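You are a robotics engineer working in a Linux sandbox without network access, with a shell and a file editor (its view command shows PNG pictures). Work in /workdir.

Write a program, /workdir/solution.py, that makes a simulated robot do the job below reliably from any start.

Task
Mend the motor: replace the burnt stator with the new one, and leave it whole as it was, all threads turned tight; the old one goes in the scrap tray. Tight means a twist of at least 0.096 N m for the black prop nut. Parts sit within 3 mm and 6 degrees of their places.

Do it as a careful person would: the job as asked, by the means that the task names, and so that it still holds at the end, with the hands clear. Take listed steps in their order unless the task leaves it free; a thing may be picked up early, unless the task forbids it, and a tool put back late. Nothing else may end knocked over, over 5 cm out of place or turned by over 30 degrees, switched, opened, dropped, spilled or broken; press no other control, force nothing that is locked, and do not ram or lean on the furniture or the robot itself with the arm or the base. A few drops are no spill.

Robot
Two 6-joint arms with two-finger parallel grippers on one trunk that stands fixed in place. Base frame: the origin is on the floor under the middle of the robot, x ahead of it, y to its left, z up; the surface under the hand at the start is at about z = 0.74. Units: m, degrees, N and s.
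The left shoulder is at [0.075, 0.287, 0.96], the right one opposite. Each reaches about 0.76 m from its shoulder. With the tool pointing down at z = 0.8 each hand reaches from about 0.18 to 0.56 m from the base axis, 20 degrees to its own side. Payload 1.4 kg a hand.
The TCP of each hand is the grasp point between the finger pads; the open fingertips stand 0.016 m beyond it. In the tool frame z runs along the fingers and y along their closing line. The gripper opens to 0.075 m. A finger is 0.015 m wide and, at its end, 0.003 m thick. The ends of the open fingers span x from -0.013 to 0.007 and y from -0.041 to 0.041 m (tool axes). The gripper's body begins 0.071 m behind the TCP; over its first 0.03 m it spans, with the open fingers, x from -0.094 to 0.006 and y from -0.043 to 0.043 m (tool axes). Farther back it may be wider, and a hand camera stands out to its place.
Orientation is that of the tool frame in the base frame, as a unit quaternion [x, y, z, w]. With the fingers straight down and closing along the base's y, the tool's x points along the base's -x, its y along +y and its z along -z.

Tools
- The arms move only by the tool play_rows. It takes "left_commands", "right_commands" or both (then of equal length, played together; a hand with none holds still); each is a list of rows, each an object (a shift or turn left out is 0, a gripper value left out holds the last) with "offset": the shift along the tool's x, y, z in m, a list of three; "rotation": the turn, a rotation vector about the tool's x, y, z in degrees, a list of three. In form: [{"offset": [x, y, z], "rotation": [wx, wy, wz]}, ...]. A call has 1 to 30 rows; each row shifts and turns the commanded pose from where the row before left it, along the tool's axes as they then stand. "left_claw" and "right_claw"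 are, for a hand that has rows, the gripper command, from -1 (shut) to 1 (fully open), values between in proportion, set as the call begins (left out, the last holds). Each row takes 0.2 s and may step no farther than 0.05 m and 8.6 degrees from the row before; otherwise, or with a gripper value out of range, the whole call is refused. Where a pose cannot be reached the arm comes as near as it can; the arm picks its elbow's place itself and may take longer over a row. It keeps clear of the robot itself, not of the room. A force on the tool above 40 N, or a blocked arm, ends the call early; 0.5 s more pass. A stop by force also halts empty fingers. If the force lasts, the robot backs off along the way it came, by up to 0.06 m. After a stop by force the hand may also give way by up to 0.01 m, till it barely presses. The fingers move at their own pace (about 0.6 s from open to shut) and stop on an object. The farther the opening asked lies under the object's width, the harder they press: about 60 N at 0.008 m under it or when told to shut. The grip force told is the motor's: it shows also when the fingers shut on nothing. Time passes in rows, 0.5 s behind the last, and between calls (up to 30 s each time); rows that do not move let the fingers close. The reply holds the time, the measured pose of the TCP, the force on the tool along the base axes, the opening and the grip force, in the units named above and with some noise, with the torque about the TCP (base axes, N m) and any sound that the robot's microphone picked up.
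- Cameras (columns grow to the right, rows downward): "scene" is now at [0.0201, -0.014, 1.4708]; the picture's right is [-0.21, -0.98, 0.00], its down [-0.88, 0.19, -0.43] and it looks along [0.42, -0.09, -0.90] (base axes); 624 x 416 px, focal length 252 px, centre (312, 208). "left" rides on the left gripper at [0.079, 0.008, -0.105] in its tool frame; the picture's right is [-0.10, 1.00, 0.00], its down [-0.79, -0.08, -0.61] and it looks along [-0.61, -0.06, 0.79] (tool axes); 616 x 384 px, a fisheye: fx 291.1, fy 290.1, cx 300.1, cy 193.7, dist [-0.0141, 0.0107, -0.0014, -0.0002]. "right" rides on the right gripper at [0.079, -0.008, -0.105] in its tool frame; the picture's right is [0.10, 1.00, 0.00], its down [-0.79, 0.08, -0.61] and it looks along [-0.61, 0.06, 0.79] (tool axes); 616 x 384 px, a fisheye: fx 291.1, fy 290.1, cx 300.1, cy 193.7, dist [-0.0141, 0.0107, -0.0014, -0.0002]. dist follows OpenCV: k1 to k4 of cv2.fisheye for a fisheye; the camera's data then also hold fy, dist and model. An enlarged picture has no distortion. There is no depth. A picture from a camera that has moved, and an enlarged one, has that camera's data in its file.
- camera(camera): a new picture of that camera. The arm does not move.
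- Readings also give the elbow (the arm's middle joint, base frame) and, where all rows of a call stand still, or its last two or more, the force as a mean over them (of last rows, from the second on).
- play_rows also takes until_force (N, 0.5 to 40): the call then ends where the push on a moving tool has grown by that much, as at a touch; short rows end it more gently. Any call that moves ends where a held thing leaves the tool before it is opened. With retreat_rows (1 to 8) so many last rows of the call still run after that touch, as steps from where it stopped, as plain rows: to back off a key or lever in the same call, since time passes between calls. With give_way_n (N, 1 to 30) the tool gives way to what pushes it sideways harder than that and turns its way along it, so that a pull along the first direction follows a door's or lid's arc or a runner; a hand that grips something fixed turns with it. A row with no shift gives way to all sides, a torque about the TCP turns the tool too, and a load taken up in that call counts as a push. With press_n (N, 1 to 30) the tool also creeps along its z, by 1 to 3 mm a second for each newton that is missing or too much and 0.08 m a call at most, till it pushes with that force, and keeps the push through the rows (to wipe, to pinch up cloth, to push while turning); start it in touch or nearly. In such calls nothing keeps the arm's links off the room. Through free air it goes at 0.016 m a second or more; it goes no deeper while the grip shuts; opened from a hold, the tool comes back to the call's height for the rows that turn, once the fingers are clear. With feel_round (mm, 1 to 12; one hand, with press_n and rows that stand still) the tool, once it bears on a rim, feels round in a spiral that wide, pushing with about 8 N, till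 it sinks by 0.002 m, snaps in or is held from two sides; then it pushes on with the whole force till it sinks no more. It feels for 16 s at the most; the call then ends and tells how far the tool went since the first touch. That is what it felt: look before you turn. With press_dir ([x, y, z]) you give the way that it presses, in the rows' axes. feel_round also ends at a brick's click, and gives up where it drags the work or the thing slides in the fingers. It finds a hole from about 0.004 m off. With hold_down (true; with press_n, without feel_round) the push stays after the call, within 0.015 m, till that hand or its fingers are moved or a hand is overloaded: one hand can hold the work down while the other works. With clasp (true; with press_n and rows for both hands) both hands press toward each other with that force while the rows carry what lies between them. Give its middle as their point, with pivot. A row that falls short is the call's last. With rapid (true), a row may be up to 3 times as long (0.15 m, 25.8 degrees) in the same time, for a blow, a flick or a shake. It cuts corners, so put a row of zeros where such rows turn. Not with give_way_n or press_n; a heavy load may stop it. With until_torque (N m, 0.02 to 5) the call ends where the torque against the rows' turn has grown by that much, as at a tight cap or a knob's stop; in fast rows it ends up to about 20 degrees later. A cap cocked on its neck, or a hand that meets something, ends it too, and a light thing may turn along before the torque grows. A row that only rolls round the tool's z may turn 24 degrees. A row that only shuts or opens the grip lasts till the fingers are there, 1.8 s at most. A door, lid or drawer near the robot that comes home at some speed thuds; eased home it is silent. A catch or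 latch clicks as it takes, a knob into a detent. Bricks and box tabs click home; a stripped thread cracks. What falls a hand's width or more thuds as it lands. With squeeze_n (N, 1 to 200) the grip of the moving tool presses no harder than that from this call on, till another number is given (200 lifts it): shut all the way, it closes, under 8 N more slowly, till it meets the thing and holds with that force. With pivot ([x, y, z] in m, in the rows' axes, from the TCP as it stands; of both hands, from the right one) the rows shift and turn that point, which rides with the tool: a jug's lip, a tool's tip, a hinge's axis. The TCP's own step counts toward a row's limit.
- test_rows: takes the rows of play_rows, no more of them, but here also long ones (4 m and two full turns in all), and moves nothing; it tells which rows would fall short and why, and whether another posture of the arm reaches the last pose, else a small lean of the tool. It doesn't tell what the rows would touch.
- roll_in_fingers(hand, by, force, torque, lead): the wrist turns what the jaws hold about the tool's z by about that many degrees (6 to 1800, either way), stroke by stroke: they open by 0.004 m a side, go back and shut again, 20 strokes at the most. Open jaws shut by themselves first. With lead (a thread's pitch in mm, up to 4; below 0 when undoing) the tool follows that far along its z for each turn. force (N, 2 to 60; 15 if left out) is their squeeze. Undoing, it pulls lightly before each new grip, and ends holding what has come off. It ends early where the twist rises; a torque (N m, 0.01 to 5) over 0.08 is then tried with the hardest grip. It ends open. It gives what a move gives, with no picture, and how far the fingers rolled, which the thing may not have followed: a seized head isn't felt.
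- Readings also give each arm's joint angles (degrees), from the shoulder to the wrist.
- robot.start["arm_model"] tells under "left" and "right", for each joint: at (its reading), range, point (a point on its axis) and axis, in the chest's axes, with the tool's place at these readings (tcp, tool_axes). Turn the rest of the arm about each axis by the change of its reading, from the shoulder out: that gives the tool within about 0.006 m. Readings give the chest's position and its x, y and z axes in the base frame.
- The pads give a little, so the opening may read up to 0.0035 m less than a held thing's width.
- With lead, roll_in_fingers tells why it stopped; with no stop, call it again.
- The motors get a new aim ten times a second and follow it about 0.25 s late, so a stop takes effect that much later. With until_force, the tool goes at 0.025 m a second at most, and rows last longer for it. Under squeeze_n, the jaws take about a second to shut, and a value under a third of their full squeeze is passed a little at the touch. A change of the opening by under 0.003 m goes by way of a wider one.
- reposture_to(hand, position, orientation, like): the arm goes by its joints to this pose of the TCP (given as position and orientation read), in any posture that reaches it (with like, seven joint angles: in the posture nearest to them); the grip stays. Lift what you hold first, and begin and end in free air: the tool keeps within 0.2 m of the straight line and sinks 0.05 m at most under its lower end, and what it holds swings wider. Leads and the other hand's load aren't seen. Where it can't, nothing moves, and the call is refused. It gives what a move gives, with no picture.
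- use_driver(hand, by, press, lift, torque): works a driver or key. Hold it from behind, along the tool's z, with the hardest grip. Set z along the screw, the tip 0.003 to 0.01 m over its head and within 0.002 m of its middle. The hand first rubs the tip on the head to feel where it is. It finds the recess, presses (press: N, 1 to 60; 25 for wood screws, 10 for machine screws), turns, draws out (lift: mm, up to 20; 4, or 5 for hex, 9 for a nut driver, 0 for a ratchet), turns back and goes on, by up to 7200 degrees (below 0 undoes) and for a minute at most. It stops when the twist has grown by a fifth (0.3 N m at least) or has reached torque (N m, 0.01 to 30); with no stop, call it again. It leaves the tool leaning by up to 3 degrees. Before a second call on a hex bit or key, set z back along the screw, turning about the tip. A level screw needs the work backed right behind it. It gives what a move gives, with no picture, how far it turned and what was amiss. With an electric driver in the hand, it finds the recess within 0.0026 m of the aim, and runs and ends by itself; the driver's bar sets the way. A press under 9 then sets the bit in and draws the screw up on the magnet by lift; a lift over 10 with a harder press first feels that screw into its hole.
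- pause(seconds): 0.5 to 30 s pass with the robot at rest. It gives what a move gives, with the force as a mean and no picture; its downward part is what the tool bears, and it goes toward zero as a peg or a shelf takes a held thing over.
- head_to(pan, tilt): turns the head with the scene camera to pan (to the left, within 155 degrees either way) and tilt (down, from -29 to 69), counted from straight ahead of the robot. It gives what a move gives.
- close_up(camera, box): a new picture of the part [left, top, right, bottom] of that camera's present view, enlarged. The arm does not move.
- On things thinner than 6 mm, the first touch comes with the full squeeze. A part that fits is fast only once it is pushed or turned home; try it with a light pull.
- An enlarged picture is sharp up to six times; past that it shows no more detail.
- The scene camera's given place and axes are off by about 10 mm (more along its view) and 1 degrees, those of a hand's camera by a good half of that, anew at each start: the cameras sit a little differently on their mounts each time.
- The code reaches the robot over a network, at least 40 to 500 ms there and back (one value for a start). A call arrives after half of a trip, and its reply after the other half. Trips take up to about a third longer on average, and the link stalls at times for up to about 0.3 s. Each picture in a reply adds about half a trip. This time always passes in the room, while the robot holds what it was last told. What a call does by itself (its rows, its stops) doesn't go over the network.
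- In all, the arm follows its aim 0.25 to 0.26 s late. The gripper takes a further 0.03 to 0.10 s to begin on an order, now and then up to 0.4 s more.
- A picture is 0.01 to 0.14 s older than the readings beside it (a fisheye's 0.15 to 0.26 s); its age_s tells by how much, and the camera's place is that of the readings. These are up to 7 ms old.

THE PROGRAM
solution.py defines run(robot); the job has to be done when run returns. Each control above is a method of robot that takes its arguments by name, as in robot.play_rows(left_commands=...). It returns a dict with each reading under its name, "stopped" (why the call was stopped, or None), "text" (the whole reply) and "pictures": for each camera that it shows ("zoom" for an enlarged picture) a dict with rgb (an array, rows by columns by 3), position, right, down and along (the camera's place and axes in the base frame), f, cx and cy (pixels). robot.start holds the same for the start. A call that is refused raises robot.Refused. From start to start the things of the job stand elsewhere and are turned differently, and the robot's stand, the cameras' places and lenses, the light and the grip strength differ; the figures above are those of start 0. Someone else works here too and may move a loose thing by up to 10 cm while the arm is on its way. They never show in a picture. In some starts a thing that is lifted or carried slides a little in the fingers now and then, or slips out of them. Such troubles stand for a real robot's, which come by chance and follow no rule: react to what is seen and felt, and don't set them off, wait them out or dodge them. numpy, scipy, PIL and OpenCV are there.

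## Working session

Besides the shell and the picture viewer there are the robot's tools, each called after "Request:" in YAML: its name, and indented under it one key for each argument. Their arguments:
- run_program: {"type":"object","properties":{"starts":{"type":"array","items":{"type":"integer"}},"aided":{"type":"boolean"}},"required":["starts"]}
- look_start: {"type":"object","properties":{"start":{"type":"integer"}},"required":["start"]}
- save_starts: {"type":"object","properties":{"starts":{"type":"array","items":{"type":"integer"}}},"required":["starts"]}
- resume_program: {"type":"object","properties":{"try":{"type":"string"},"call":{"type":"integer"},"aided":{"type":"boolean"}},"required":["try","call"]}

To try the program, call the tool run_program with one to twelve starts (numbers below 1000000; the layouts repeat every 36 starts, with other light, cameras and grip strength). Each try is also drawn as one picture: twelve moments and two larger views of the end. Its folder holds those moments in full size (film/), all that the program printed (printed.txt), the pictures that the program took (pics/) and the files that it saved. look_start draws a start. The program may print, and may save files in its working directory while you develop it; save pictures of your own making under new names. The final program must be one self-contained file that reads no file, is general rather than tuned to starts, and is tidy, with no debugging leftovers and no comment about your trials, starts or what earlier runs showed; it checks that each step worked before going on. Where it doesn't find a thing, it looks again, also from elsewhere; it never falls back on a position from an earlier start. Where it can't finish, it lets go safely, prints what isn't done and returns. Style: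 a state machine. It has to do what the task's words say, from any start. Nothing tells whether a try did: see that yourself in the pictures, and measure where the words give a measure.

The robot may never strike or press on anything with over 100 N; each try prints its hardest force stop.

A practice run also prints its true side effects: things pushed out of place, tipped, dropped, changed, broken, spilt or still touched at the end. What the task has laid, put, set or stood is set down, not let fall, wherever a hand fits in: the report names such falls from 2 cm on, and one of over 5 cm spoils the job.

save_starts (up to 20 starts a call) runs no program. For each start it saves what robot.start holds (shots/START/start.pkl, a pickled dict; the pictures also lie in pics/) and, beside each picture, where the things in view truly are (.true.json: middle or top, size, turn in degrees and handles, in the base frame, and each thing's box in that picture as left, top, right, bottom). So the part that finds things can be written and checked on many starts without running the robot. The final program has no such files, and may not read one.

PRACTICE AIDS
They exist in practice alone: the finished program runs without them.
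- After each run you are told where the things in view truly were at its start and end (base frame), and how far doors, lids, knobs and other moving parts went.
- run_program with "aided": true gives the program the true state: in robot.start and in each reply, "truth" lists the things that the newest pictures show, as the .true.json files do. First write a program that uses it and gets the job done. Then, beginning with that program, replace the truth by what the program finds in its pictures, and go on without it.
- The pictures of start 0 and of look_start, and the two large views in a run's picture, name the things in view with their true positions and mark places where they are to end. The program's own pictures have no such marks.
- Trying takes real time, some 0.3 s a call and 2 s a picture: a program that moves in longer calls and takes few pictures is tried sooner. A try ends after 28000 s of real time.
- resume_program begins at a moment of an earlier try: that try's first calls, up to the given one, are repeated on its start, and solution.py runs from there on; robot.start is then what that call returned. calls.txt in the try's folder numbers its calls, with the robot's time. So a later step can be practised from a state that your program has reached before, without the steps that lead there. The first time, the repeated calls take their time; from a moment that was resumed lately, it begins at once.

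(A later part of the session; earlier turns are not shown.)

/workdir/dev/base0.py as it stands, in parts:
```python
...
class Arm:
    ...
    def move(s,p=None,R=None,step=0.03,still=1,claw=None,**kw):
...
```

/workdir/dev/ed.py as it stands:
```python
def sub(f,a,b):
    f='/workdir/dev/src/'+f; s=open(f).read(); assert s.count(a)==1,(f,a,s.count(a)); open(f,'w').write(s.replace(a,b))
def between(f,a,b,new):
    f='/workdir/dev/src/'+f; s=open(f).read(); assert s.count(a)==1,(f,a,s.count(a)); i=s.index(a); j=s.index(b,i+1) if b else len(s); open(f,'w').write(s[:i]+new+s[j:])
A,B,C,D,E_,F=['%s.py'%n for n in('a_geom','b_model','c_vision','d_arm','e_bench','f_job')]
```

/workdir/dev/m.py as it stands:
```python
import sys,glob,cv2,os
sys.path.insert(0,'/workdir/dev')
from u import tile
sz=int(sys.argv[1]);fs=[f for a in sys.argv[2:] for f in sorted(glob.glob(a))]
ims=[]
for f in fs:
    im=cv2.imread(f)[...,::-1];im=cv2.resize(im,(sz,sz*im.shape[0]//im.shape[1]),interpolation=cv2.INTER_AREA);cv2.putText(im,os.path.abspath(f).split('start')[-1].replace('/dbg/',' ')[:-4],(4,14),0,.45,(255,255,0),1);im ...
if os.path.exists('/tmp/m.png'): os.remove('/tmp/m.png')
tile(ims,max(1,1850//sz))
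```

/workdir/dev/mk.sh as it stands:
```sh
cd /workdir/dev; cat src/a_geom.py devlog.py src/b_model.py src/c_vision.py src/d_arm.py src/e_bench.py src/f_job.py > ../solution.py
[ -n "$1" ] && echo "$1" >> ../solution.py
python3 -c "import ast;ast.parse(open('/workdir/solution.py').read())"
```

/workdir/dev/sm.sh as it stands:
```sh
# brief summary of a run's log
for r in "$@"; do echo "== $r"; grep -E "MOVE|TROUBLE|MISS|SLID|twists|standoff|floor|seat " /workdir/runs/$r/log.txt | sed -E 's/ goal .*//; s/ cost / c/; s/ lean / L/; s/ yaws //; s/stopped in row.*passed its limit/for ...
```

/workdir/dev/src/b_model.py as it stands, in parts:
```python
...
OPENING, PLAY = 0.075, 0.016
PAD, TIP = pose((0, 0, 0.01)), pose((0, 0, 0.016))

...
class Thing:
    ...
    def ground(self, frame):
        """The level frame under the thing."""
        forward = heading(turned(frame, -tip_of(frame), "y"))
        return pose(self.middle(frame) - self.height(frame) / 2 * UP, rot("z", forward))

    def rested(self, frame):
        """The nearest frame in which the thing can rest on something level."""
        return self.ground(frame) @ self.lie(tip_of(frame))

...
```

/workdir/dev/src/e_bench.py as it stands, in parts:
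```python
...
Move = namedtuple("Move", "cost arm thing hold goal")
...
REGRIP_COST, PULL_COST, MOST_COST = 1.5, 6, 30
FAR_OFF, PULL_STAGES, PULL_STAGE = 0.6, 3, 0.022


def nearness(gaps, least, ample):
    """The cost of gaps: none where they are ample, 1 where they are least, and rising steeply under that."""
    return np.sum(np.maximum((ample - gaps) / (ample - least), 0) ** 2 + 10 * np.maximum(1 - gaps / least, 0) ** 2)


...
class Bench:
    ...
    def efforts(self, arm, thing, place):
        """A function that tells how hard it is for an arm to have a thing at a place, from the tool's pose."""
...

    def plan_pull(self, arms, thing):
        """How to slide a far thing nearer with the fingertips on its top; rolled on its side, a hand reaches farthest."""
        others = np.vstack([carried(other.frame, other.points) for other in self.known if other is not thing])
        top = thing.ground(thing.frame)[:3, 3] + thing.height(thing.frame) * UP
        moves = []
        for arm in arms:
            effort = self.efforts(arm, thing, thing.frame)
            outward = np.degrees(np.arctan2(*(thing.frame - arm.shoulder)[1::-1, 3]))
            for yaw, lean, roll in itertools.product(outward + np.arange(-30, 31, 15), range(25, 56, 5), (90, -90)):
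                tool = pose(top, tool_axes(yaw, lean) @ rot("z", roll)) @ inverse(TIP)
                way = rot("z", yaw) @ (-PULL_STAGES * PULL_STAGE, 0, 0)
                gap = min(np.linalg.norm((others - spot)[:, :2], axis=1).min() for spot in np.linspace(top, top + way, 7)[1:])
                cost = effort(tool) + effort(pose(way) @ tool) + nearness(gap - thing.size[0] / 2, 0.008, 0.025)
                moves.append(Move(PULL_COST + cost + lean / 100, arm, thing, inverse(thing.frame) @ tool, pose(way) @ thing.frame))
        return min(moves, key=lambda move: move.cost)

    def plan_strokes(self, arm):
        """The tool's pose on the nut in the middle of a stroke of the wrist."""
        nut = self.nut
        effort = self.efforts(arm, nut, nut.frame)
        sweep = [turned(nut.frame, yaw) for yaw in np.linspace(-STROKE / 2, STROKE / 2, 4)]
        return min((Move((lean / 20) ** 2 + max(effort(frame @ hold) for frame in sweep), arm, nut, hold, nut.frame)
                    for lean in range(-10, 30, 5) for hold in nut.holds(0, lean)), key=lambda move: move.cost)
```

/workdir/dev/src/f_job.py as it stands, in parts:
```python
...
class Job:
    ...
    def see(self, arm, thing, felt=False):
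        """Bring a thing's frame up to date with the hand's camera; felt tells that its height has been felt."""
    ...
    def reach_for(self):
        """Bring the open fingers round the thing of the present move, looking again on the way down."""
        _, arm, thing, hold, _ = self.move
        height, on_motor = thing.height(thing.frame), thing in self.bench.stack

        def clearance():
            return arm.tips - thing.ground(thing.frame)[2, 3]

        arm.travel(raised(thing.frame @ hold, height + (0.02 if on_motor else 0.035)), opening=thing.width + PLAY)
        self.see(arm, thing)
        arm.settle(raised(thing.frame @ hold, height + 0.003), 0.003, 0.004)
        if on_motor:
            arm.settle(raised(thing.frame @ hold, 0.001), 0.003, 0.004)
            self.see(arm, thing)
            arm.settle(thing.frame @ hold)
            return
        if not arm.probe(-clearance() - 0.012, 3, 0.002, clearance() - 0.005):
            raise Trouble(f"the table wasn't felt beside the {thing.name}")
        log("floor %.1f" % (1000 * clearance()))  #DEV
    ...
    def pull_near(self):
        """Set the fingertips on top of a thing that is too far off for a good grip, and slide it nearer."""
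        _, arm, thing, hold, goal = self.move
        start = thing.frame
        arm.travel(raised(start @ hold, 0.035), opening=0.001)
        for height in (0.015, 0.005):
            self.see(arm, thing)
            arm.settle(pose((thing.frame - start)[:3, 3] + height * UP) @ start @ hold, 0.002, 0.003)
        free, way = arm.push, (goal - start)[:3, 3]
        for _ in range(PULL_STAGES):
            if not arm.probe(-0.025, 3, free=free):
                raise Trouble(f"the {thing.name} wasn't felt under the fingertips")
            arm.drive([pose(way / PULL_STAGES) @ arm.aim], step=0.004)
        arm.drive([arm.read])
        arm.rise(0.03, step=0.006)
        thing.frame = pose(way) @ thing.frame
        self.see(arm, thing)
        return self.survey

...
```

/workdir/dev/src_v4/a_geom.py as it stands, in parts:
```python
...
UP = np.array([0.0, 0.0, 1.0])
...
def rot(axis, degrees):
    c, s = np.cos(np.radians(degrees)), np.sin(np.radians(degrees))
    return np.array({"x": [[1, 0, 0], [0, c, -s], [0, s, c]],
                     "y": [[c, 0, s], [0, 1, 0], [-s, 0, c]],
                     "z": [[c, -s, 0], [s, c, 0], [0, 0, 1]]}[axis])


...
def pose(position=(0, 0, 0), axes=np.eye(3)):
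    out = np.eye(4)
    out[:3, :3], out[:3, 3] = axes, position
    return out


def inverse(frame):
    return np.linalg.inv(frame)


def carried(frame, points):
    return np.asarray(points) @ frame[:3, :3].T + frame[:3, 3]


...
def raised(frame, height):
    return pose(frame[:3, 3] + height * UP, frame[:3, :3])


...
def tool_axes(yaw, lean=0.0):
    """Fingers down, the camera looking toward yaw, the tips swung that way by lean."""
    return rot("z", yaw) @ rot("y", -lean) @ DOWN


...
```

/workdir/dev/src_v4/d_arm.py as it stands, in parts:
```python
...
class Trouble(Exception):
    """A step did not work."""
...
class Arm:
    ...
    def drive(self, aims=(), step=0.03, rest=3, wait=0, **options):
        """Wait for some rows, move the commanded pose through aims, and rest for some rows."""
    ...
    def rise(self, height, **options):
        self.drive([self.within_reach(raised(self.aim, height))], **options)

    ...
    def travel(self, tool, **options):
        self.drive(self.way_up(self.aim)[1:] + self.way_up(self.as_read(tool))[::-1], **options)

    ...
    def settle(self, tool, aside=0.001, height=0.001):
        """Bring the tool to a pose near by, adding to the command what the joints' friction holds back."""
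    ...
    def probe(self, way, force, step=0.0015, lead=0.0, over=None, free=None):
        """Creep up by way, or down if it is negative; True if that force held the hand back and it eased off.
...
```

```bash
cd /workdir/dev; head -75 ../runs/041_start105/log.txt | cut -c1-190; ls ../runs/041_start105/dbg | head -20 | tr '\n' ' '; python3 m.py 460 '../runs/041_start105/dbg/3[3-7]*stator.jpg'
```

```text
[0]       TRUTH motor test stand [0.446, -0.114] [0.74, 0.856] yaw -109.0 tilt 0
[0]       TRUTH stator [0.7, -0.057] [0.74, 0.756] yaw 149.0 tilt 0
[0]       TRUTH motor bell [0.48, -0.243] [0.74, 0.762] yaw -163.0 tilt 0
[0]       TRUTH long propeller [0.382, -0.242] [0.74, 0.75] yaw -129.0 tilt 0
[0]       TRUTH orange collar [0.384, -0.307] [0.74, 0.749] yaw 136.0 tilt 0
[0]       TRUTH black prop nut [0.425, -0.343] [0.74, 0.752] yaw -85.0 tilt 0
[0]       TRUTH red spinner [0.336, -0.141] [0.74, 0.76] yaw -30.0 tilt 0
[0]       TRUTH burnt stator [0.658, 0.06] [0.744, 0.76] yaw -30.0 tilt 0
[337] STATE survey burnt stator cpu 0
[338] mat shares {'motor': 0.01, 'scrap': 0.04, 'spinn': 0.16, 'new s': 0.26, 'colla': 0.02, 'prope': 0.26, 'bell': 0.36, 'burnt': 0.0, 'prop ': 0.57}
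[338] STATE choose burnt stator cpu 1
[338] MOVE new stator right cost 7.07 lean 0 yaws [-70, -70] goal [ 0.6717 -0.079   0.74  ] 6
[338] STATE pull_near new stator cpu 1
[339]       TRUTH scrap tray [0.66, 0.055] [0.74, 0.764] yaw -135.0 tilt 0
[339]       TRUTH motor leaflet [0.767, -0.258] [0.74, 1.005] yaw -126.0 tilt 0
 .339 r 30 {'right_claw': -0.973} t 645.8 p [728.7 -57.5 796.1] lag [-0.7  0.6  2.3] [0.1 0.2 0.6] F [0.26, 0.1, 0.41] Tz 0.05 w 0.0 45.4 
 .340 r 1 {'right_claw': -0.973} t 646.8 p [728.7 -57.5 796. ] lag [-0.7  0.6  2.2] [0.1 0.2 0.6] F [0.0, 0.09, 0.68] Tz 0.04 w 0.0 45.4 
[341] recognise new stator q0.93 c0.38 [727.  -57.3 744.8] d [-6.8 -0.8  4.8] yaw -1.8 tilt 1.2
 .342 r 5  t 649.2 p [721.5 -58.2 779.9] lag [-1.   0.6  1.3] [0.  0.3 0.5] F [0.39, -0.01, 0.71] Tz 0.02 w 0.0 45.9 
[343] recognise new stator q0.93 c0.36 [726.5 -55.9 744.8] d [-0.4  1.3 -0.1] yaw -2.0 tilt 1.3
 .344 r 4  t 651.6 p [720.3 -57.5 771.2] lag [-1.7 -0.2  2.5] [0.  0.1 0.6] F [0.16, -0.57, 0.97] Tz 0.0 w 0.0 44.9 
 .345 r 3  t 653.0 p [719.8 -57.5 768.3] lag [-2.1 -0.1  1.2] [0.  0.3 0.5] F [-1.0, -0.58, 1.07] Tz 0.01 w 0.0 45.1 
 .346 r 3  t 654.3 p [720.  -56.8 766.8] lag [-1.9  0.6  1.2] [0.  0.3 0.5] F [-2.95, -1.01, 1.3] Tz 0.03 w 0.0 44.9 
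 .347 r 3  t 655.7 p [720.7 -56.8 765.7] lag [-1.1  0.6  1.5] [0.  0.1 0.6] F [-3.27, -1.18, 1.49] Tz 0.0 w 0.0 45.1 
 .348 r 3  t 657.0 p [721.2 -56.3 765.5] lag [-0.6  1.1  2.8] [ 0.2 -0.1  0.5] F [-2.9, -0.81, 2.08] Tz 0.01 w 0.0 45.2 
 .349 r 3  t 658.4 p [722.2 -56.2 764.7] lag [0.5 1.2 3.5] [ 0.2 -0.3  0.5] F [-2.24, -0.37, 1.01] Tz 0.02 w 0.0 45.2 
 .350 r 3  t 659.8 p [721.8 -56.1 763.4] lag [0.2 1.3 3.7] [ 0.3 -0.1  0.4] F [-2.24, -0.92, 1.8] Tz 0.01 w 0.0 45.1 
 .351 r 3  t 661.2 p [722.  -56.  763.1] lag [0.4 1.4 4.9] [ 0.2 -0.3  0.5] F [-2.63, -0.78, 2.27] Tz 0.02 w 0.0 45.4 
 .352 r 3  t 662.6 p [722.9 -56.1 762.9] lag [1.3 1.2 6.1] [ 0.4 -0.5  0.5] F [-3.99, -1.18, 3.36] Tz 0.02 w 0.0 45.3 
[353]       TRUTH stator [0.701, -0.057] [0.74, 0.756] yaw 149.0 tilt 0
 .353 r 3  t 664.0 p [723.2 -55.9 762.7] lag [1.6 1.4 7.4] [ 0.4 -0.7  0.5] F [-4.12, -1.38, 4.4] Tz -0.03 w 0.0 45.2 
 .354 r 3  t 665.3 p [723.3 -55.8 765.1] lag [1.7 1.5 2.4] [ 0.7 -1.   0.4] F [3.75, 1.15, 0.07] Tz 0.0 w 0.0 45.0 
[355]       TRUTH stator [0.689, -0.061] [0.74, 0.756] yaw 146.0 tilt 0
 .355 r 9  t 667.9 p [703.3 -62.7 766.4] lag [2.4 2.1 3.6] [ 0.9 -0.8  0.1] F [2.95, 1.02, 0.04] Tz -0.02 w 0.0 45.1 
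 .356 r 3  t 669.2 p [703.  -62.5 765.9] lag [2.2 2.3 4.6] [ 0.9 -0.8  0.1] F [-0.51, -0.39, 0.64] Tz 0.01 w 0.0 44.8 
 .357 r 3  t 670.6 p [702.8 -62.2 765.5] lag [2.  2.6 5.7] [ 0.9 -0.9  0.2] F [-1.24, -0.43, 1.22] Tz 0.0 w 0.0 45.3 
 .358 r 3  t 672.0 p [702.8 -61.9 765. ] lag [2.1 2.9 6.7] [ 0.9 -0.8  0.3] F [-1.86, -0.43, 2.03] Tz 0.01 w 0.0 45.1 
 .359 r 3  t 673.4 p [703.2 -62.  764.6] lag [2.5 2.8 7.8] [ 0.8 -1.   0.3] F [-1.54, 0.07, 2.32] Tz 0.04 w 0.0 45.2 
 .360 r 3  t 674.7 p [704.1 -62.3 764.3] lag [3.4 2.5 8.9] [ 0.9 -1.2  0.1] F [-2.61, -0.73, 3.07] Tz 0.0 w 0.0 45.3 
 .361 r 3  t 676.1 p [704.9 -61.3 764.2] lag [ 4.3  3.5 10.3] [ 1.  -1.5  0.3] F [-2.27, -0.83, 3.32] Tz 0.05 w 0.0 45.0 
 .362 r 3  t 677.5 p [705.8 -61.3 764. ] lag [ 5.2  3.5 11.5] [ 1.2 -1.9  0.3] F [-2.11, -0.79, 3.85] Tz 0.02 w 0.0 44.9 
 .363 r 3  t 678.8 p [706.8 -60.5 763.7] lag [ 6.2  4.4 12.7] [ 1.2 -2.1  0.2] F [-2.67, -0.57, 3.47] Tz -0.01 w 0.0 45.5 
 .364 r 3  t 680.2 p [707.2 -61.1 763.4] lag [ 6.6  3.8 13.9] [ 1.3 -2.3  0.2] F [-0.92, -0.28, 3.75] Tz -0.01 w 0.0 45.8 
 .365 r 3  t 681.6 p [707.6 -60.5 763.3] lag [ 7.1  4.4 15.2] [ 1.5 -2.7  0.3] F [-0.86, -0.14, 4.31] Tz 0.0 w 0.0 45.2 
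 .366 r 3  t 683.0 p [704.  -61.8 766.5] lag [3.6 3.1 3.4] [ 1.1 -1.3  0.2] F [2.35, 0.4, -0.07] Tz -0.01 w 0.0 45.0 
[367]       TRUTH stator [0.683, -0.065] [0.74, 0.756] yaw 145.0 tilt 0
 .367 r 9  t 685.5 p [675.8 -71.2 757.9] lag [-3.6  1.3 -5. ] [0.3 1.1 0.1] F [2.56, 0.9, -1.58] Tz -0.02 w 0.0 45.4 
 .368 r 3  t 686.9 p [676.2 -70.9 758.2] lag [-3.2  1.6 -3.2] [0.4 0.9 0.1] F [-0.5, 0.15, -0.48] Tz -0.01 w 0.0 45.7 
 .369 r 3  t 688.2 p [676.7 -71.1 758.3] lag [-2.6  1.4 -1.6] [0.5 0.8 0.1] F [-0.12, 0.1, 0.07] Tz 0.02 w 0.0 44.5 
 .370 r 3  t 689.6 p [677.1 -71.2 758.6] lag [-2.3  1.3  0.2] [0.5 0.6 0. ] F [0.77, 0.59, 0.21] Tz -0.02 w 0.0 45.5 
 .371 r 3  t 691.0 p [677.5 -71.2 758.5] lag [-1.8  1.4  1.6] [0.5 0.5 0.1] F [-0.55, -0.06, 0.63] Tz 0.02 w 0.0 45.3 
 .372 r 3  t 692.4 p [677.6 -71.1 758.5] lag [-1.7  1.5  3.1] [0.5 0.4 0.1] F [-0.02, 0.12, 0.77] Tz -0.02 w 0.0 45.2 
 .373 r 3  t 693.7 p [676.9 -71.6 755.3] lag [-2.3  1.   1.4] [0.5 0.6 0. ] F [-1.1, -0.22, 1.28] Tz 0.01 w 0.0 44.8 
 .374 r 3  t 695.1 p [676.9 -71.  753.6] lag [-2.1  1.6  1.2] [0.4 0.7 0.1] F [-2.32, -0.8, 0.95] Tz 0.0 w 0.0 46.0 
 .375 r 3  t 696.5 p [677.5 -71.4 753.1] lag [-1.6  1.2  2.2] [0.5 0.5 0.1] F [-0.64, -0.13, 1.07] Tz 0.01 w 0.0 45.2 
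 .376 r 3  t 697.9 p [677.1 -71.9 750.4] lag [-1.8  0.7  1. ] [0.4 0.7 0.1] F [-2.1, -0.47, 0.95] Tz 0.0 w 0.0 45.0 
 .377 r 3  t 699.2 p [677.3 -71.6 749.3] lag [-1.7  1.   1.4] [0.5 0.6 0. ] F [-1.72, -0.68, 1.05] Tz -0.03 w 0.0 45.8 
 .378 r 3  t 700.6 p [677.8 -71.1 748.8] lag [-1.1  1.5  2.4] [0.5 0.4 0.1] F [-3.12, -1.18, 2.98] Tz 0.0 w 0.0 44.7 
 .379 r 3  t 702.0 p [678.2 -71.2 748.6] lag [-0.6  1.4  3.6] [0.6 0.2 0. ] F [-2.27, -0.86, 2.85] Tz -0.02 w 0.0 45.2 
 .380 r 3  t 703.3 p [678.7 -70.6 748.6] lag [-0.1  1.9  5.1] [0.7 0.  0.2] F [-4.67, -1.59, 3.8] Tz -0.01 w 0.0 45.6 
 .381 r 3  t 704.7 p [679.3 -70.6 748.2] lag [0.5 1.9 6.2] [ 0.9 -0.3  0.2] F [-4.55, -1.42, 4.61] Tz -0.01 w 0.0 45.3 
 .382 r 3  t 706.1 p [679.9 -70.4 750.4] lag [1.1 2.1 2.1] [ 0.9 -0.5  0.3] F [2.23, 0.52, 0.49] Tz -0.01 w 0.0 45.7 
 .383 r 9  t 708.6 p [659.9 -77.2 750.2] lag [1.8 2.8 1.9] [ 0.9 -0.6  0. ] F [2.88, 1.04, -0.53] Tz 0.02 w 0.0 44.8 
 .384 r 4  t 710.2 p [660.2 -76.1 750.2] lag [0.3 1.1 0. ] [ 0.1 -0.1  0.2] F [-0.87, -0.31, 0.49] Tz -0.01 w 0.0 45.1 
 .385 r 9  t 712.8 p [660.8 -76.4 779.2] lag [ 0.9  0.8 -1. ] [ 0.1 -0.3  0.1] F [1.88, 0.35, -1.49] Tz -0.01 w 0.0 45.2 
[386] recognise new stator q0.21 c0.07 [676.7 -67.2 751.1] d [12.5 11.1  6.3] yaw -18.0 tilt 0.6
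[386] TROUBLE the new stator doesn't show where it was
[386] STATE recover new stator cpu 2
[386] STATE survey new stator cpu 2
 .387 r 26  t 719.5 p [ 247.6 -401.4 1008.2] lag [ 1.1  1.3 -0.3] [ 0.5 -0.5 -0.4] F [0.77, -0.48, 0.93] Tz -0.02 w 0.0 45.6 
[388] mat shares {'motor': 0.01, 'scrap': 0.04, 'spinn': 0.16, 'new s': 1.0, 'colla': 0.02, 'prope': 0.26, 'bell': 0.36, 'burnt': 0.0, 'prop ': 0.6}
[388] likely new stator [ 0.7175 -0.065 ] 0 0.49
[388] recognise new stator q0.91 c0.17 [717.3 -65.1 739.4] d [-0.2 -0.1 -0.6] yaw -6.4 tilt 0.3
[388] STATE choose new stator cpu 3
[388] MOVE new stator right cost 6.91 lean 46 yaws [24, -15] goal [ 0.5075 -0.3925  0.74  ] -45
338_chart.pkl 341_new_stator.jpg 343_new_stator.jpg 386_new_stator.jpg 388_chart.pkl 388_new_stator.jpg 391_new_stator.jpg 404_new_stator.jpg 408_new_stator.jpg 412_new_stator.jpg 421_new_stator.jpg 423_chart.pkl 425_new_stator.jpg 434_new_stator.jpg 441_new_stator.jpg 443_sight.jpg 446_new_stator.jpg 447_sight.jpg 460_sight.jpg 462_new_stator.jpg 
```

View /tmp/m.png

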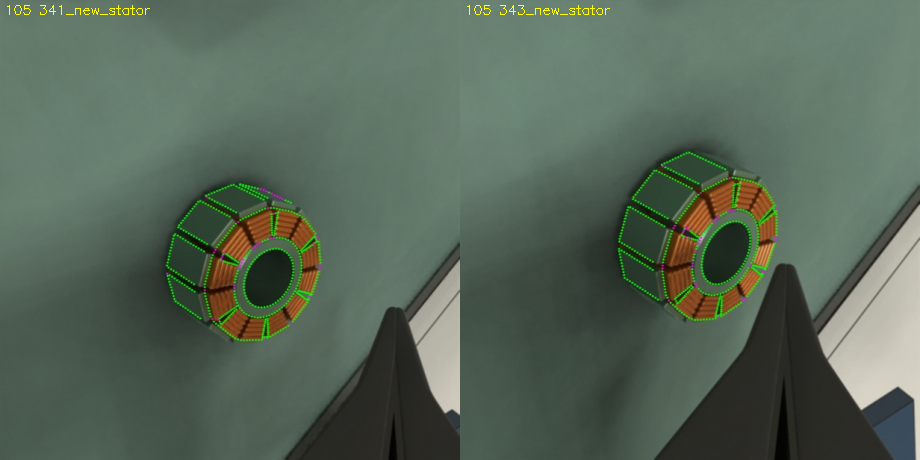

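```bash
cd /workdir/dev; cat > /tmp/e.py <<'E'
from ed import *
sub(E_,"FAR_OFF, PULL_STAGES, PULL_STAGE = 0.6, 3, 0.022\n","FAR_OFF, PULL_LENGTH = 0.6, 0.065\n")
sub(E_,"(-PULL_STAGES * PULL_STAGE, 0, 0)","(-PULL_LENGTH, 0, 0)")
between(F,"        arm.travel(raised(start @ hold, 0.035)","        self.see(arm, thing)\n        return self.survey",'''        arm.travel(raised(start @ hold, 0.035), opening=0.001)
        for height in (0.015, 0.005):
            self.see(arm, thing)
            arm.settle(pose((thing.frame - start)[:3, 3] + height * UP) @ start @ hold, 0.0012, 0.003)
        if not arm.probe(-0.02, 3):
            raise Trouble(f"the {thing.name} wasn't felt under the fingertips")
        pressed, way = raised(arm.aim, -0.007), pose((goal - start)[:3, 3])
        arm.drive([pressed, way @ pressed], step=0.003)
        arm.drive([arm.read])
        arm.rise(0.03, step=0.006)
        thing.frame = way @ thing.frame
''')
E
./py /tmp/e.py; sh mk.sh "RESUME=('038_start105',337);DEV_TROUBLES=1
Job.put_on=lambda s:None"
```

```text
(no output)
```

Request:
resume_program:
  try: "038_start105"
  call: 337
  aided: true

```text
start 105: the program ran to its end; ended at 686 s after 28 calls; force stops 0; side effects: none; picture: runs/042_start105/film.png
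truly, at the start (base frame, m): motor test stand middle [0.445, -0.113, 0.798], turned -110.0 degrees; stator middle [0.7, -0.057, 0.748], turned 149.0 degrees; motor bell middle [0.445, -0.113, 0.805], turned -110.0 degrees; long propeller middle [0.445, -0.113, 0.821], turned -20.0 degrees; orange collar middle [0.445, -0.113, 0.83], turned -110.0 degrees; black prop nut middle [0.445, -0.113, 0.841], turned -110.0 degrees; red spinner middle [0.445, -0.113, 0.858], turned -110.0 degrees; burnt stator middle [0.445, -0.113, 0.794], turned -110.0 degrees; scrap top [0.66, 0.055, 0.744], turned -135.0 degrees
truly, at the end (base frame, m): motor test stand middle [0.446, -0.114, 0.798], turned -109.0 degrees; stator middle [0.7, -0.057, 0.748], turned 149.0 degrees; motor bell middle [0.48, -0.243, 0.751], turned -163.0 degrees; long propeller middle [0.382, -0.242, 0.745], turned -129.0 degrees; orange collar middle [0.384, -0.307, 0.744], turned 136.0 degrees; black prop nut middle [0.425, -0.343, 0.746], turned -85.0 degrees; red spinner middle [0.336, -0.141, 0.75], turned -30.0 degrees; burnt stator middle [0.658, 0.06, 0.752], turned -30.0 degrees; scrap top [0.66, 0.055, 0.744], turned -135.0 degrees; scrap tray middle [0.66, 0.055, 0.752], turned -135.0 degrees; motor leaflet middle [0.767, -0.258, 0.873], turned -126.0 degrees
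pull_near: the new stator doesn't show where it was
```

```bash
cd /workdir/dev; sed -n 12,60p ../runs/042_start105/log.txt | cut -c1-170; sh sm.sh 042_start105
```

```text
[338] MOVE new stator right cost 7.07 lean 0 yaws [-70, -70] goal [ 0.6727 -0.0786  0.74  ] 6
[338] STATE pull_near new stator cpu 1
[339]       TRUTH scrap tray [0.66, 0.055] [0.74, 0.764] yaw -135.0 tilt 0
[339]       TRUTH motor leaflet [0.767, -0.258] [0.74, 1.005] yaw -126.0 tilt 0
 .339 r 30 {'right_claw': -0.973} t 645.7 p [728.4 -57.1 796.2] lag [-1.   1.   2.4] [-0.2  0.3  0.6] F [-0.23, -0.03, 0.43] Tz 0.05 w 0.0 45.4 
 .340 r 1 {'right_claw': -0.973} t 646.6 p [728.6 -57.8 795.7] lag [-0.8  0.3  1.9] [-0.2  0.3  0.6] F [-1.99, -0.22, 1.18] Tz 0.01 w 0.0 45.2 
[341] recognise new stator q0.94 c0.38 [727.4 -57.9 745.1] d [-6.4 -1.4  5.1] yaw -1.9 tilt 1.3
 .342 r 5  t 649.1 p [721.4 -58.8 780.1] lag [-1.5  0.6  1.3] [-0.2  0.4  0.8] F [0.89, 0.2, 0.58] Tz 0.0 w 0.0 45.7 
 .343 r 3  t 650.5 p [721.7 -59.3 780.1] lag [-2.1  0.5  1.3] [-0.2  0.3  0.6] F [-1.69, -0.31, 0.66] Tz 0.03 w 0.0 45.3 
 .344 r 3  t 651.9 p [723.6 -58.5 780.9] lag [-0.9  1.4  2. ] [-0.2 -0.   0.6] F [-1.98, -0.33, 0.69] Tz 0.01 w 0.0 46.0 
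[345] recognise new stator q0.93 c0.36 [727.  -57.3 744.9] d [-0.2  0.6 -0.1] yaw -2.0 tilt 1.4
 .346 r 4  t 654.2 p [721.6 -57.2 772. ] lag [-0.9  1.5  3.3] [-0.1  0.2  0.7] F [0.19, 0.14, 0.92] Tz 0.01 w 0.0 45.5 
 .347 r 3  t 655.6 p [721.  -59.2 766.2] lag [-2.2  0.5  0.4] [-0.2  0.4  0.6] F [-2.58, -0.98, 0.88] Tz 0.04 w 0.0 44.8 
 .348 r 3  t 657.0 p [722.9 -58.1 767.4] lag [-1.2  1.3  1.6] [-0.2  0.1  0.6] F [-3.22, -0.85, 1.4] Tz 0.05 w 0.0 45.7 
 .349 r 3  t 658.3 p [722.8 -58.1 766.2] lag [-1.2  1.3  1.9] [-0.2  0.3  0.6] F [-2.39, -0.97, 0.78] Tz 0.02 w 0.0 45.2 
 .350 r 3  t 659.7 p [723.  -58.5 765.8] lag [-0.9  0.9  3. ] [-0.2  0.3  0.6] F [-0.1, 0.06, 0.95] Tz -0.01 w 0.0 45.4 
 .351 r 3  t 661.0 p [723.7 -57.8 765.4] lag [-0.2  1.6  4. ] [ 0.1 -0.2  0.6] F [-2.75, -0.85, 1.99] Tz 0.02 w 0.0 45.3 
 .352 r 3  t 662.4 p [724.7 -58.5 765.1] lag [0.8 0.9 5.2] [ 0.1 -0.5  0.5] F [-2.3, -0.54, 2.15] Tz 0.0 w 0.0 45.1 
 .353 r 3  t 663.8 p [725. -58. 765.] lag [1.1 1.4 6.6] [ 0.2 -0.5  0.5] F [-1.89, -0.52, 2.15] Tz -0.01 w 0.0 44.9 
 .354 r 3  t 665.1 p [725.8 -58.  764.9] lag [2.  1.4 7.9] [ 0.2 -1.   0.4] F [-0.4, -0.22, 2.08] Tz 0.02 w 0.0 45.2 
 .355 r 3  t 666.5 p [727.1 -57.7 764.9] lag [3.3 1.7 9.3] [ 0.5 -1.3  0.3] F [-3.06, -0.58, 3.07] Tz -0.01 w 0.0 44.7 
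 .356 r 3  t 667.9 p [728.3 -56.8 764.5] lag [ 4.5  2.6 10.4] [ 0.7 -1.7  0.3] F [-2.7, -0.75, 3.43] Tz 0.02 w 0.0 45.3 
 .357 r 3  t 669.3 p [729.2 -56.9 764.3] lag [ 5.5  2.5 11.7] [ 0.7 -1.9  0.3] F [-2.76, -0.62, 4.15] Tz -0.06 w 0.0 45.4 
 .358 r 3  t 670.7 p [730.  -55.2 764.3] lag [ 6.3  4.2 13.1] [ 0.9 -2.1  0.3] F [-3.24, -1.21, 3.92] Tz -0.02 w 0.0 45.0 
 .359 r 3  t 672.0 p [730.9 -55.4 764. ] lag [ 7.2  4.  14.3] [ 0.9 -2.5  0.4] F [-1.58, -0.62, 3.88] Tz -0.04 w 0.0 45.2 
 .360 r 3  t 673.4 p [731.4 -55.3 763.9] lag [ 7.7  4.1 15.6] [ 1.  -2.7  0.2] F [-1.07, -0.25, 4.26] Tz 0.0 w 0.0 44.9 
 .361 r 3  t 674.8 p [726.7 -56.4 767.2] lag [3.2 2.9 3.5] [ 0.7 -1.3  0.4] F [2.67, 0.63, -0.31] Tz -0.01 w 0.0 45.6 
 .362 r 28  t 681.1 p [659.7 -81.4 751.2] lag [-2.4  0.2 -5. ] [-0.1  1.  -0.1] F [2.48, 0.76, -1.15] Tz -0.01 w 0.0 45.0 
 .363 r 4  t 682.7 p [659.3 -81.3 750.7] lag [-0.4  0.1 -0.5] [ 0.1  0.1 -0.1] F [0.95, 0.43, -0.72] Tz 0.0 w 0.0 45.2 
 .364 r 9  t 685.2 p [660.8 -80.7 779.8] lag [ 1.1  0.7 -1.5] [ 0.1 -0.2 -0.1] F [1.54, 0.67, -1.33] Tz 0.01 w 0.0 45.3 
[365] recognise new stator q0.00 c0.00 [665.7 -79.2 744.9] d [-0.1  0.1 -0. ] yaw 5.5 tilt 0.0
[365] TROUBLE the new stator doesn't show where it was
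== 042_start105

[338] MOVE new stator right c7.07 L0[-70, -70];
[365] TROUBLE the new stator doesn't show where it was;
```

```bash
cd /workdir/dev; cat > /tmp/e.py <<'E'
from ed import *
sub(B,"PAD, TIP = pose((0, 0, 0.01)), pose((0, 0, 0.016))","PAD, TIP = pose((0, 0, 0.01)), pose((0.004, 0, 0.016))")
sub(E_,"range(25, 56, 5), (90, -90))","range(32, 58, 4), (55, -55))")
sub(F,"arm.probe(-0.02, 3)","arm.probe(-0.02, 2)")
E
./py /tmp/e.py; sh mk.sh "RESUME=('038_start105',337);DEV_TROUBLES=1
Job.put_on=lambda s:None"; ./py p2.py 33 12
```

```text
33 15s buR10.1/5 buL5.7/46s14 neR7.5/28s20 PULL neR6.8/43s16 
12 9s neL6.8/25 PULL neL4.2/35 
```

Request:
resume_program:
  try: "038_start105"
  call: 337
  aided: true

```text
start 105: the program ran to its end; ended at 681 s after 24 calls; force stops 0; side effects: none; picture: runs/043_start105/film.png
truly, at the start (base frame, m): motor test stand middle [0.445, -0.113, 0.798], turned -110.0 degrees; stator middle [0.7, -0.057, 0.748], turned 149.0 degrees; motor bell middle [0.445, -0.113, 0.805], turned -110.0 degrees; long propeller middle [0.445, -0.113, 0.821], turned -20.0 degrees; orange collar middle [0.445, -0.113, 0.83], turned -110.0 degrees; black prop nut middle [0.445, -0.113, 0.841], turned -110.0 degrees; red spinner middle [0.445, -0.113, 0.858], turned -110.0 degrees; burnt stator middle [0.445, -0.113, 0.794], turned -110.0 degrees; scrap top [0.66, 0.055, 0.744], turned -135.0 degrees
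truly, at the end (base frame, m): motor test stand middle [0.446, -0.114, 0.798], turned -109.0 degrees; stator middle [0.669, -0.061, 0.748], turned 156.0 degrees; motor bell middle [0.48, -0.243, 0.751], turned -163.0 degrees; long propeller middle [0.382, -0.242, 0.745], turned -129.0 degrees; orange collar middle [0.384, -0.307, 0.744], turned 136.0 degrees; black prop nut middle [0.425, -0.343, 0.746], turned -85.0 degrees; red spinner middle [0.336, -0.141, 0.75], turned -30.0 degrees; burnt stator middle [0.658, 0.06, 0.752], turned -30.0 degrees; scrap top [0.66, 0.055, 0.744], turned -135.0 degrees; scrap tray middle [0.66, 0.055, 0.752], turned -135.0 degrees; motor leaflet middle [0.767, -0.258, 0.873], turned -126.0 degrees
pull_near: the new stator doesn't show where it was
```

```bash
cd /workdir/dev; sed -n 12,42p ../runs/043_start105/log.txt | cut -c1-150; sh sm.sh 043_start105
```

```text
[338] MOVE new stator right cost 6.80 lean 36 yaws [-62, -62] goal [ 0.669 -0.062  0.74 ] 6
[338] STATE pull_near new stator cpu 1
[339]       TRUTH scrap tray [0.66, 0.055] [0.74, 0.764] yaw -135.0 tilt 0
[339]       TRUTH motor leaflet [0.767, -0.258] [0.74, 1.005] yaw -126.0 tilt 0
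 .339 r 30 {'right_claw': -0.973} t 645.9 p [729.8 -58.8 798.4] lag [-0.9  1.2  2.9] [-0.1  0.3  0.7] F [0.23, 0.07, 0.49] Tz 0.06 w 0.0 45.4 
[340] recognise new stator q0.94 c0.33 [727.1 -56.5 744.9] d [-6.7  0.   4.9] yaw -1.7 tilt 0.9
 .341 r 5  t 648.5 p [722.6 -59.3 780.9] lag [-1.3  0.6  0.5] [-0.2  0.3  0.5] F [0.57, 0.11, 0.23] Tz 0.05 w 0.0 45.0 
 .342 r 3  t 649.8 p [722.5 -59.3 780.8] lag [-2.2  1.   0.4] [-0.2  0.3  0.5] F [0.97, 0.2, 0.55] Tz 0.01 w 0.0 45.7 
 .343 r 3  t 651.2 p [723.6 -60.2 781.7] lag [-2.1  0.5  1.4] [-0.1  0.1  0.5] F [-3.02, -1.0, 0.77] Tz 0.03 w 0.0 45.3 
[344] recognise new stator q0.93 c0.29 [727.  -56.4 745. ] d [-0.  -0.   0.1] yaw -1.9 tilt 1.0
 .345 r 4  t 653.5 p [722.3 -59.  772.9] lag [-1.6  0.8  2.4] [-0.1  0.1  0.5] F [0.03, -0.01, 0.79] Tz 0.03 w 0.0 45.1 
 .346 r 3  t 654.9 p [722.4 -59.1 771.3] lag [-2.5  1.3  0.8] [-0.1  0.3  0.7] F [-3.15, -1.4, 0.95] Tz 0.02 w 0.0 45.3 
 .347 r 3  t 656.3 p [724.6 -59.4 772.1] lag [-1.1  1.4  1.7] [ 0.  -0.   0.4] F [-3.33, -0.97, 1.22] Tz 0.01 w 0.0 45.1 
 .348 r 3  t 657.7 p [724.5 -58.9 770.7] lag [-1.2  1.9  1.8] [0.  0.1 0.6] F [-3.29, -1.19, 1.25] Tz 0.05 w 0.0 45.7 
 .349 r 3  t 659.0 p [724.2 -59.2 769.4] lag [-1.5  1.6  2. ] [-0.1  0.1  0.5] F [-1.45, -0.72, 1.01] Tz -0.01 w 0.0 45.3 
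 .350 r 3  t 660.4 p [724.5 -59.9 767.5] lag [-1.2  0.9  1.6] [-0.1  0.2  0.4] F [-3.25, -1.0, 0.77] Tz 0.04 w 0.0 45.3 
 .351 r 3  t 661.7 p [724.2 -59.5 767. ] lag [-1.5  1.3  2.6] [-0.1  0.1  0.5] F [-0.68, -0.37, 0.85] Tz 0.0 w 0.0 45.0 
 .352 r 3  t 663.1 p [724.1 -60.2 764.2] lag [-1.4  0.6  1.4] [-0.1  0.3  0.4] F [-3.31, -0.71, 1.56] Tz 0.02 w 0.0 45.0 
 .353 r 3  t 664.4 p [724.3 -59.5 764.2] lag [-1.3  1.2  2.9] [-0.1  0.1  0.5] F [-0.64, -0.29, 1.41] Tz 0.02 w 0.0 45.1 
 .354 r 3  t 665.8 p [725.1 -59.7 763.7] lag [-0.5  1.   3.8] [ 0.1 -0.1  0.4] F [-1.12, -0.16, 1.73] Tz 0.0 w 0.0 45.5 
 .355 r 3  t 667.2 p [725.6 -59.2 763.5] lag [0.  1.5 5.1] [ 0.1 -0.3  0.5] F [-2.42, -0.74, 2.49] Tz 0.02 w 0.0 45.1 
 .356 r 3  t 668.6 p [727.1 -58.5 763.3] lag [1.5 2.2 6.4] [ 0.3 -0.7  0.4] F [-4.4, -1.34, 3.61] Tz 0.02 w 0.0 45.4 
[357]       TRUTH stator [0.7, -0.057] [0.74, 0.756] yaw 150.0 tilt 0
 .357 r 3  t 669.9 p [727.4 -58.6 765.2] lag [1.8 2.1 1.8] [ 0.3 -0.8  0.4] F [-0.15, 0.35, 1.5] Tz -0.05 w 0.0 45.5 
[358]       TRUTH stator [0.659, -0.064] [0.735, 0.78] yaw 145.0 tilt 42
 .358 r 28  t 676.3 p [671.8 -64.7 768.9] lag [10.8  1.7 12.2] [ 1.2 -3.1 -0.6] F [2.16, -0.47, 2.65] Tz 0.01 w 0.0 45.8 
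[359]       TRUTH stator [0.659, -0.063] [0.735, 0.78] yaw 146.0 tilt 42
 .359 r 4  t 677.9 p [672.5 -64.9 769.6] lag [ 0.7 -0.2  0.7] [ 0.1 -0.3 -0.1] F [-0.32, -0.21, 0.74] Tz -0.02 w 0.0 45.2 
[360]       TRUTH stator [0.669, -0.061] [0.74, 0.756] yaw 156.0 tilt 0
 .360 r 9  t 680.4 p [672.4 -64.5 797.2] lag [ 0.6  0.1 -1.7] [ 0.1 -0.3 -0.1] F [1.93, 0.83, -1.21] Tz 0.01 w 0.0 44.7 
[361] recognise new stator q0.43 c0.21 [671.2 -56.2 756.3] d [ 9.1  5.6 11.3] yaw -4.2 tilt 2.6
== 043_start105

[338] MOVE new stator right c6.80 L36[-62, -62];
[361] TROUBLE the new stator doesn't show where it was;
```

```bash
cd /workdir/dev; cat > /tmp/e.py <<'E'
from ed import *
sub(B,"pose((0.004, 0, 0.016))","pose((0, 0, 0.016))")
between(E_,"    def plan_pull(","    def plan_strokes(",'''    def plan_pull(self, arms, thing):
        """How to rake a far thing nearer with the back of a finger; rolled on its side, a hand reaches farthest."""
        others = np.vstack([carried(other.frame, other.points) for other in self.known if other is not thing])[:, :2]
        top, radius = thing.ground(thing.frame)[:3, 3] + thing.height(thing.frame) * UP, thing.size[1] / 2
        moves = []
        for arm in arms:
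            effort = self.efforts(arm, thing, thing.frame)
            outward = np.degrees(np.arctan2(*(thing.frame - arm.shoulder)[1::-1, 3]))
            for yaw, lean, roll in itertools.product(outward + np.arange(-30, 31, 10), range(41, 58, 4), (90, -90)):
                axes, way = rot("z", yaw), rot("z", yaw) @ (-PULL_LENGTH, 0, 0)
                tool = pose(top + axes @ (radius + 0.009, 0, 0), tool_axes(yaw, lean) @ rot("z", roll)) @ inverse(TIP)
                gap = min(np.linalg.norm(others - spot[:2], axis=1).min() for spot in np.linspace(top, top + way, 7)[1:])
                cost = PULL_COST + max(effort(tool), effort(pose(way) @ tool)) + nearness(gap - radius, 0.008, 0.025)
                moves.append(Move(cost, arm, thing, inverse(thing.frame) @ tool, pose(way) @ thing.frame))
        return min(moves, key=lambda move: move.cost)

''')
sub(F,"Set the fingertips on top of a thing that is too far off for a good grip, and slide it nearer.","Lay the fingers over a thing that is too far off for a good grip, and rake it nearer.")
sub(F,"start @ hold, 0.0012, 0.003)","start @ hold, 0.002, 0.003)")
sub(F,"raised(arm.aim, -0.007)","raised(arm.aim, -0.005)")
E
./py /tmp/e.py; sh mk.sh "RESUME=('038_start105',337);DEV_TROUBLES=1
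Job.put_on=lambda s:None"; ./py p2.py 33 12
```

```text
33 15s buR10.1/5 buL5.7/46s14 neR8.1/0s10 PULL neR6.3/0 PULL neR4.6/35 
12 7s neL6.6/0s26 PULL neL4.3/35 
```

Request:
resume_program:
  try: "038_start105"
  call: 337
  aided: true

```text
start 105: the program ran to its end; ended at 772 s after 76 calls; force stops 0; side effects: mr stator is still touched; picture: runs/044_start105/film.png
truly, at the start (base frame, m): motor test stand middle [0.445, -0.113, 0.798], turned -110.0 degrees; stator middle [0.7, -0.057, 0.748], turned 149.0 degrees; motor bell middle [0.445, -0.113, 0.805], turned -110.0 degrees; long propeller middle [0.445, -0.113, 0.821], turned -20.0 degrees; orange collar middle [0.445, -0.113, 0.83], turned -110.0 degrees; black prop nut middle [0.445, -0.113, 0.841], turned -110.0 degrees; red spinner middle [0.445, -0.113, 0.858], turned -110.0 degrees; burnt stator middle [0.445, -0.113, 0.794], turned -110.0 degrees; scrap top [0.66, 0.055, 0.744], turned -135.0 degrees
truly, at the end (base frame, m): motor test stand middle [0.446, -0.114, 0.798], turned -109.0 degrees; stator middle [0.339, -0.274, 0.769], turned 150.0 degrees; motor bell middle [0.48, -0.243, 0.751], turned -163.0 degrees; long propeller middle [0.382, -0.242, 0.745], turned -129.0 degrees; orange collar middle [0.384, -0.307, 0.744], turned 136.0 degrees; black prop nut middle [0.425, -0.343, 0.746], turned -85.0 degrees; red spinner middle [0.336, -0.141, 0.75], turned -30.0 degrees; burnt stator middle [0.658, 0.06, 0.752], turned -30.0 degrees; scrap top [0.66, 0.055, 0.744], turned -135.0 degrees; red motor arm middle [0.446, -0.505, 0.76], turned -45.0 degrees; silver motor arm middle [0.402, -0.549, 0.76], turned -45.0 degrees; silver motor arm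 middle [0.358, -0.593, 0.76], turned -45.0 degrees; red motor arm middle [0.314, -0.637, 0.76], turned -45.0 degrees; blue flight controller middle [0.545, -0.612, 0.744], turned -135.0 degrees; motor leaflet middle [0.767, -0.258, 0.873], turned -126.0 degrees; green canopy middle [0.495, -0.676, 0.75], turned -135.0 degrees
```

```bash
cd /workdir/dev; sed -n 12,40p ../runs/044_start105/log.txt | cut -c1-150; sh sm.sh 044_start105
```

```text
[338] MOVE new stator right cost 6.53 lean 0 yaws [-80, -80] goal [ 0.6698 -0.0677  0.74  ] 6
[338] STATE pull_near new stator cpu 1
[339]       TRUTH scrap tray [0.66, 0.055] [0.74, 0.764] yaw -135.0 tilt 0
[339]       TRUTH motor leaflet [0.767, -0.258] [0.74, 1.005] yaw -126.0 tilt 0
 .339 r 30 {'right_claw': -0.973} t 645.6 p [752.9 -51.8 793. ] lag [-1.9  1.  -0.2] [-0.4  0.6  0.7] F [-2.95, -0.97, 0.61] Tz 0.05 w 0.0 45.4 
 .340 r 1 {'right_claw': -0.973} t 646.6 p [753.  -51.8 793.1] lag [-1.8  1.  -0.1] [-0.3  0.5  0.7] F [-3.02, -0.91, 0.93] Tz 0.04 w 0.0 45.4 
[341] recognise new stator q0.92 c0.35 [726.3 -56.6 745.5] d [-7.5 -0.   5.5] yaw -2.0 tilt 1.4
 .342 r 5  t 649.0 p [746.8 -51.9 780.4] lag [-0.4  0.7  1.6] [-0.4  0.2  0.7] F [0.36, -0.22, 0.78] Tz 0.04 w 0.0 45.6 
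[343] recognise new stator q0.90 c0.36 [725.1 -54.7 745.1] d [-1.   1.8 -0.4] yaw -2.0 tilt 1.2
 .344 r 4  t 651.3 p [744.8 -50.3 771. ] lag [-1.3  0.5  2.6] [-0.2  0.2  0.8] F [-0.17, -0.47, 0.68] Tz 0.02 w 0.0 45.6 
 .345 r 3  t 652.7 p [744.  -50.2 767.3] lag [-2.1  0.7  0.4] [-0.3  0.4  0.6] F [-2.47, -0.83, 1.15] Tz 0.02 w 0.0 45.1 
 .346 r 3  t 654.0 p [743.8 -49.9 764.8] lag [-2.3  0.9 -0.5] [-0.3  0.5  0.7] F [-3.23, -1.32, 1.28] Tz 0.01 w 0.0 45.3 
 .347 r 3  t 655.4 p [743.6 -49.5 763.1] lag [-2.5  1.2 -0.7] [-0.3  0.5  0.7] F [-2.88, -1.39, 1.19] Tz 0.05 w 0.0 44.8 
 .348 r 3  t 656.8 p [744.9 -49.3 763.4] lag [-1.2  1.4  1.1] [-0.3  0.3  0.7] F [-3.09, -1.09, 1.61] Tz 0.05 w 0.0 45.7 
 .349 r 3  t 658.1 p [745.1 -49.3 763.2] lag [-1.   1.4  2.5] [-0.2  0.1  0.6] F [-0.11, -0.41, 0.68] Tz 0.02 w 0.0 45.2 
 .350 r 3  t 659.5 p [746.  -49.4 761.6] lag [-0.1  1.3  2.3] [-0.  -0.1  0.7] F [-2.57, -0.88, 1.85] Tz -0.01 w 0.0 45.4 
 .351 r 3  t 660.9 p [745.8 -49.1 761.6] lag [-0.3  1.6  3.8] [-0.  -0.1  0.7] F [-0.47, -0.45, 0.89] Tz 0.04 w 0.0 45.4 
 .352 r 3  t 662.3 p [746.4 -49.1 761.2] lag [0.3 1.6 4.9] [-0.  -0.4  0.7] F [-2.05, -0.66, 1.91] Tz 0.04 w 0.0 45.3 
[353]       TRUTH stator [0.7, -0.057] [0.74, 0.758] yaw 149.0 tilt 3
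 .353 r 3  t 663.6 p [747.3 -49.2 761.2] lag [1.2 1.4 6.4] [ 0.1 -0.8  0.5] F [-3.08, -1.38, 2.57] Tz 0.02 w 0.0 45.2 
[354]       TRUTH stator [0.701, -0.057] [0.739, 0.759] yaw 150.0 tilt 4
 .354 r 3  t 665.0 p [747.5 -48.7 760.9] lag [1.4 1.9 7.6] [ 0.3 -0.9  0.5] F [-1.08, -0.61, 2.12] Tz 0.01 w 0.0 45.6 
[355]       TRUTH stator [0.702, -0.057] [0.739, 0.763] yaw 149.0 tilt 9
 .355 r 3  t 666.3 p [749.2 -48.4 760.4] lag [3.1 2.2 8.6] [ 0.4 -1.3  0.4] F [-2.68, -1.22, 3.04] Tz 0.01 w 0.0 44.9 
[356]       TRUTH stator [0.7, -0.057] [0.74, 0.756] yaw 149.0 tilt 0
 .356 r 3  t 667.7 p [748.  -48.1 763.1] lag [1.9 2.5 2.7] [ 0.5 -1.2  0.4] F [2.83, 0.89, -1.13] Tz 0.02 w 0.0 45.2 
[357]       TRUTH stator [0.65, -0.068] [0.74, 0.756] yaw 149.0 tilt 0
 .357 r 27  t 673.9 p [688.4 -61.1 764.5] lag [6.2 0.7 8.9] [ 1.2 -2.3 -0.2] F [3.55, 0.98, 0.85] Tz -0.04 w 0.0 45.4 
 .358 r 4  t 675.4 p [688.7 -60.8 764.8] lag [0.3 0.3 0.3] [ 0.  -0.1  0. ] F [-0.91, -0.34, 0.07] Tz -0.01 w 0.0 45.2 
== 044_start105

[338] MOVE new stator right c6.53 L0[-80, -80];
[362] MOVE new stator right c5.20 L40[23, 30]; floor 0.7; floor 1.1;
[395] MOVE new stator right c0.12 L5[29, 10]; floor 0.0;
```

```bash
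cd /workdir/dev; cat > /tmp/e.py <<'E'
from ed import *
between(F,"        pressed, way = raised(arm.aim","        self.see(arm, thing)\n        return self.survey",'''        hold = inverse(thing.frame) @ arm.tool
        arm.drive([pose(share * (goal - start)[:3, 3] - 0.005 * UP) @ arm.aim for share in (0.15, 1)], step=0.003)
        arm.drive([arm.read])
        thing.frame = thing.rested(arm.tool @ inverse(hold))
        arm.rise(0.03, step=0.006)
''')
E
./py /tmp/e.py; sh mk.sh "RESUME=('038_start35',275);DEV_TROUBLES=8
Job.put_on=lambda s:None"; ls ../runs/038_start35/st | tr '\n' ' '; grep -n STATE ../runs/038_start78/log.txt | grep -E '\[59[01]\]'
```

```text
0000.pkl 0003.pkl 0007.pkl 0020.pkl 0034.pkl 0036.pkl 0149.pkl 0164.pkl 0166.pkl 0184.pkl 0198.pkl 0200.pkl 0216.pkl 0230.pkl 0232.pkl 0246.pkl 0260.pkl 0262.pkl 0275.pkl 0276.pkl 0278.pkl 0280.pkl 0282.pkl 0284.pkl 0286.pkl 0288.pkl 0290.pkl 0292.pkl 0298.pkl 0300.pkl 0302.pkl 0306.pkl 0307.pkl 0309.pkl 0311.pkl 958:[590] STATE recover prop nut cpu 40
960:[591] STATE survey prop nut cpu 40
```

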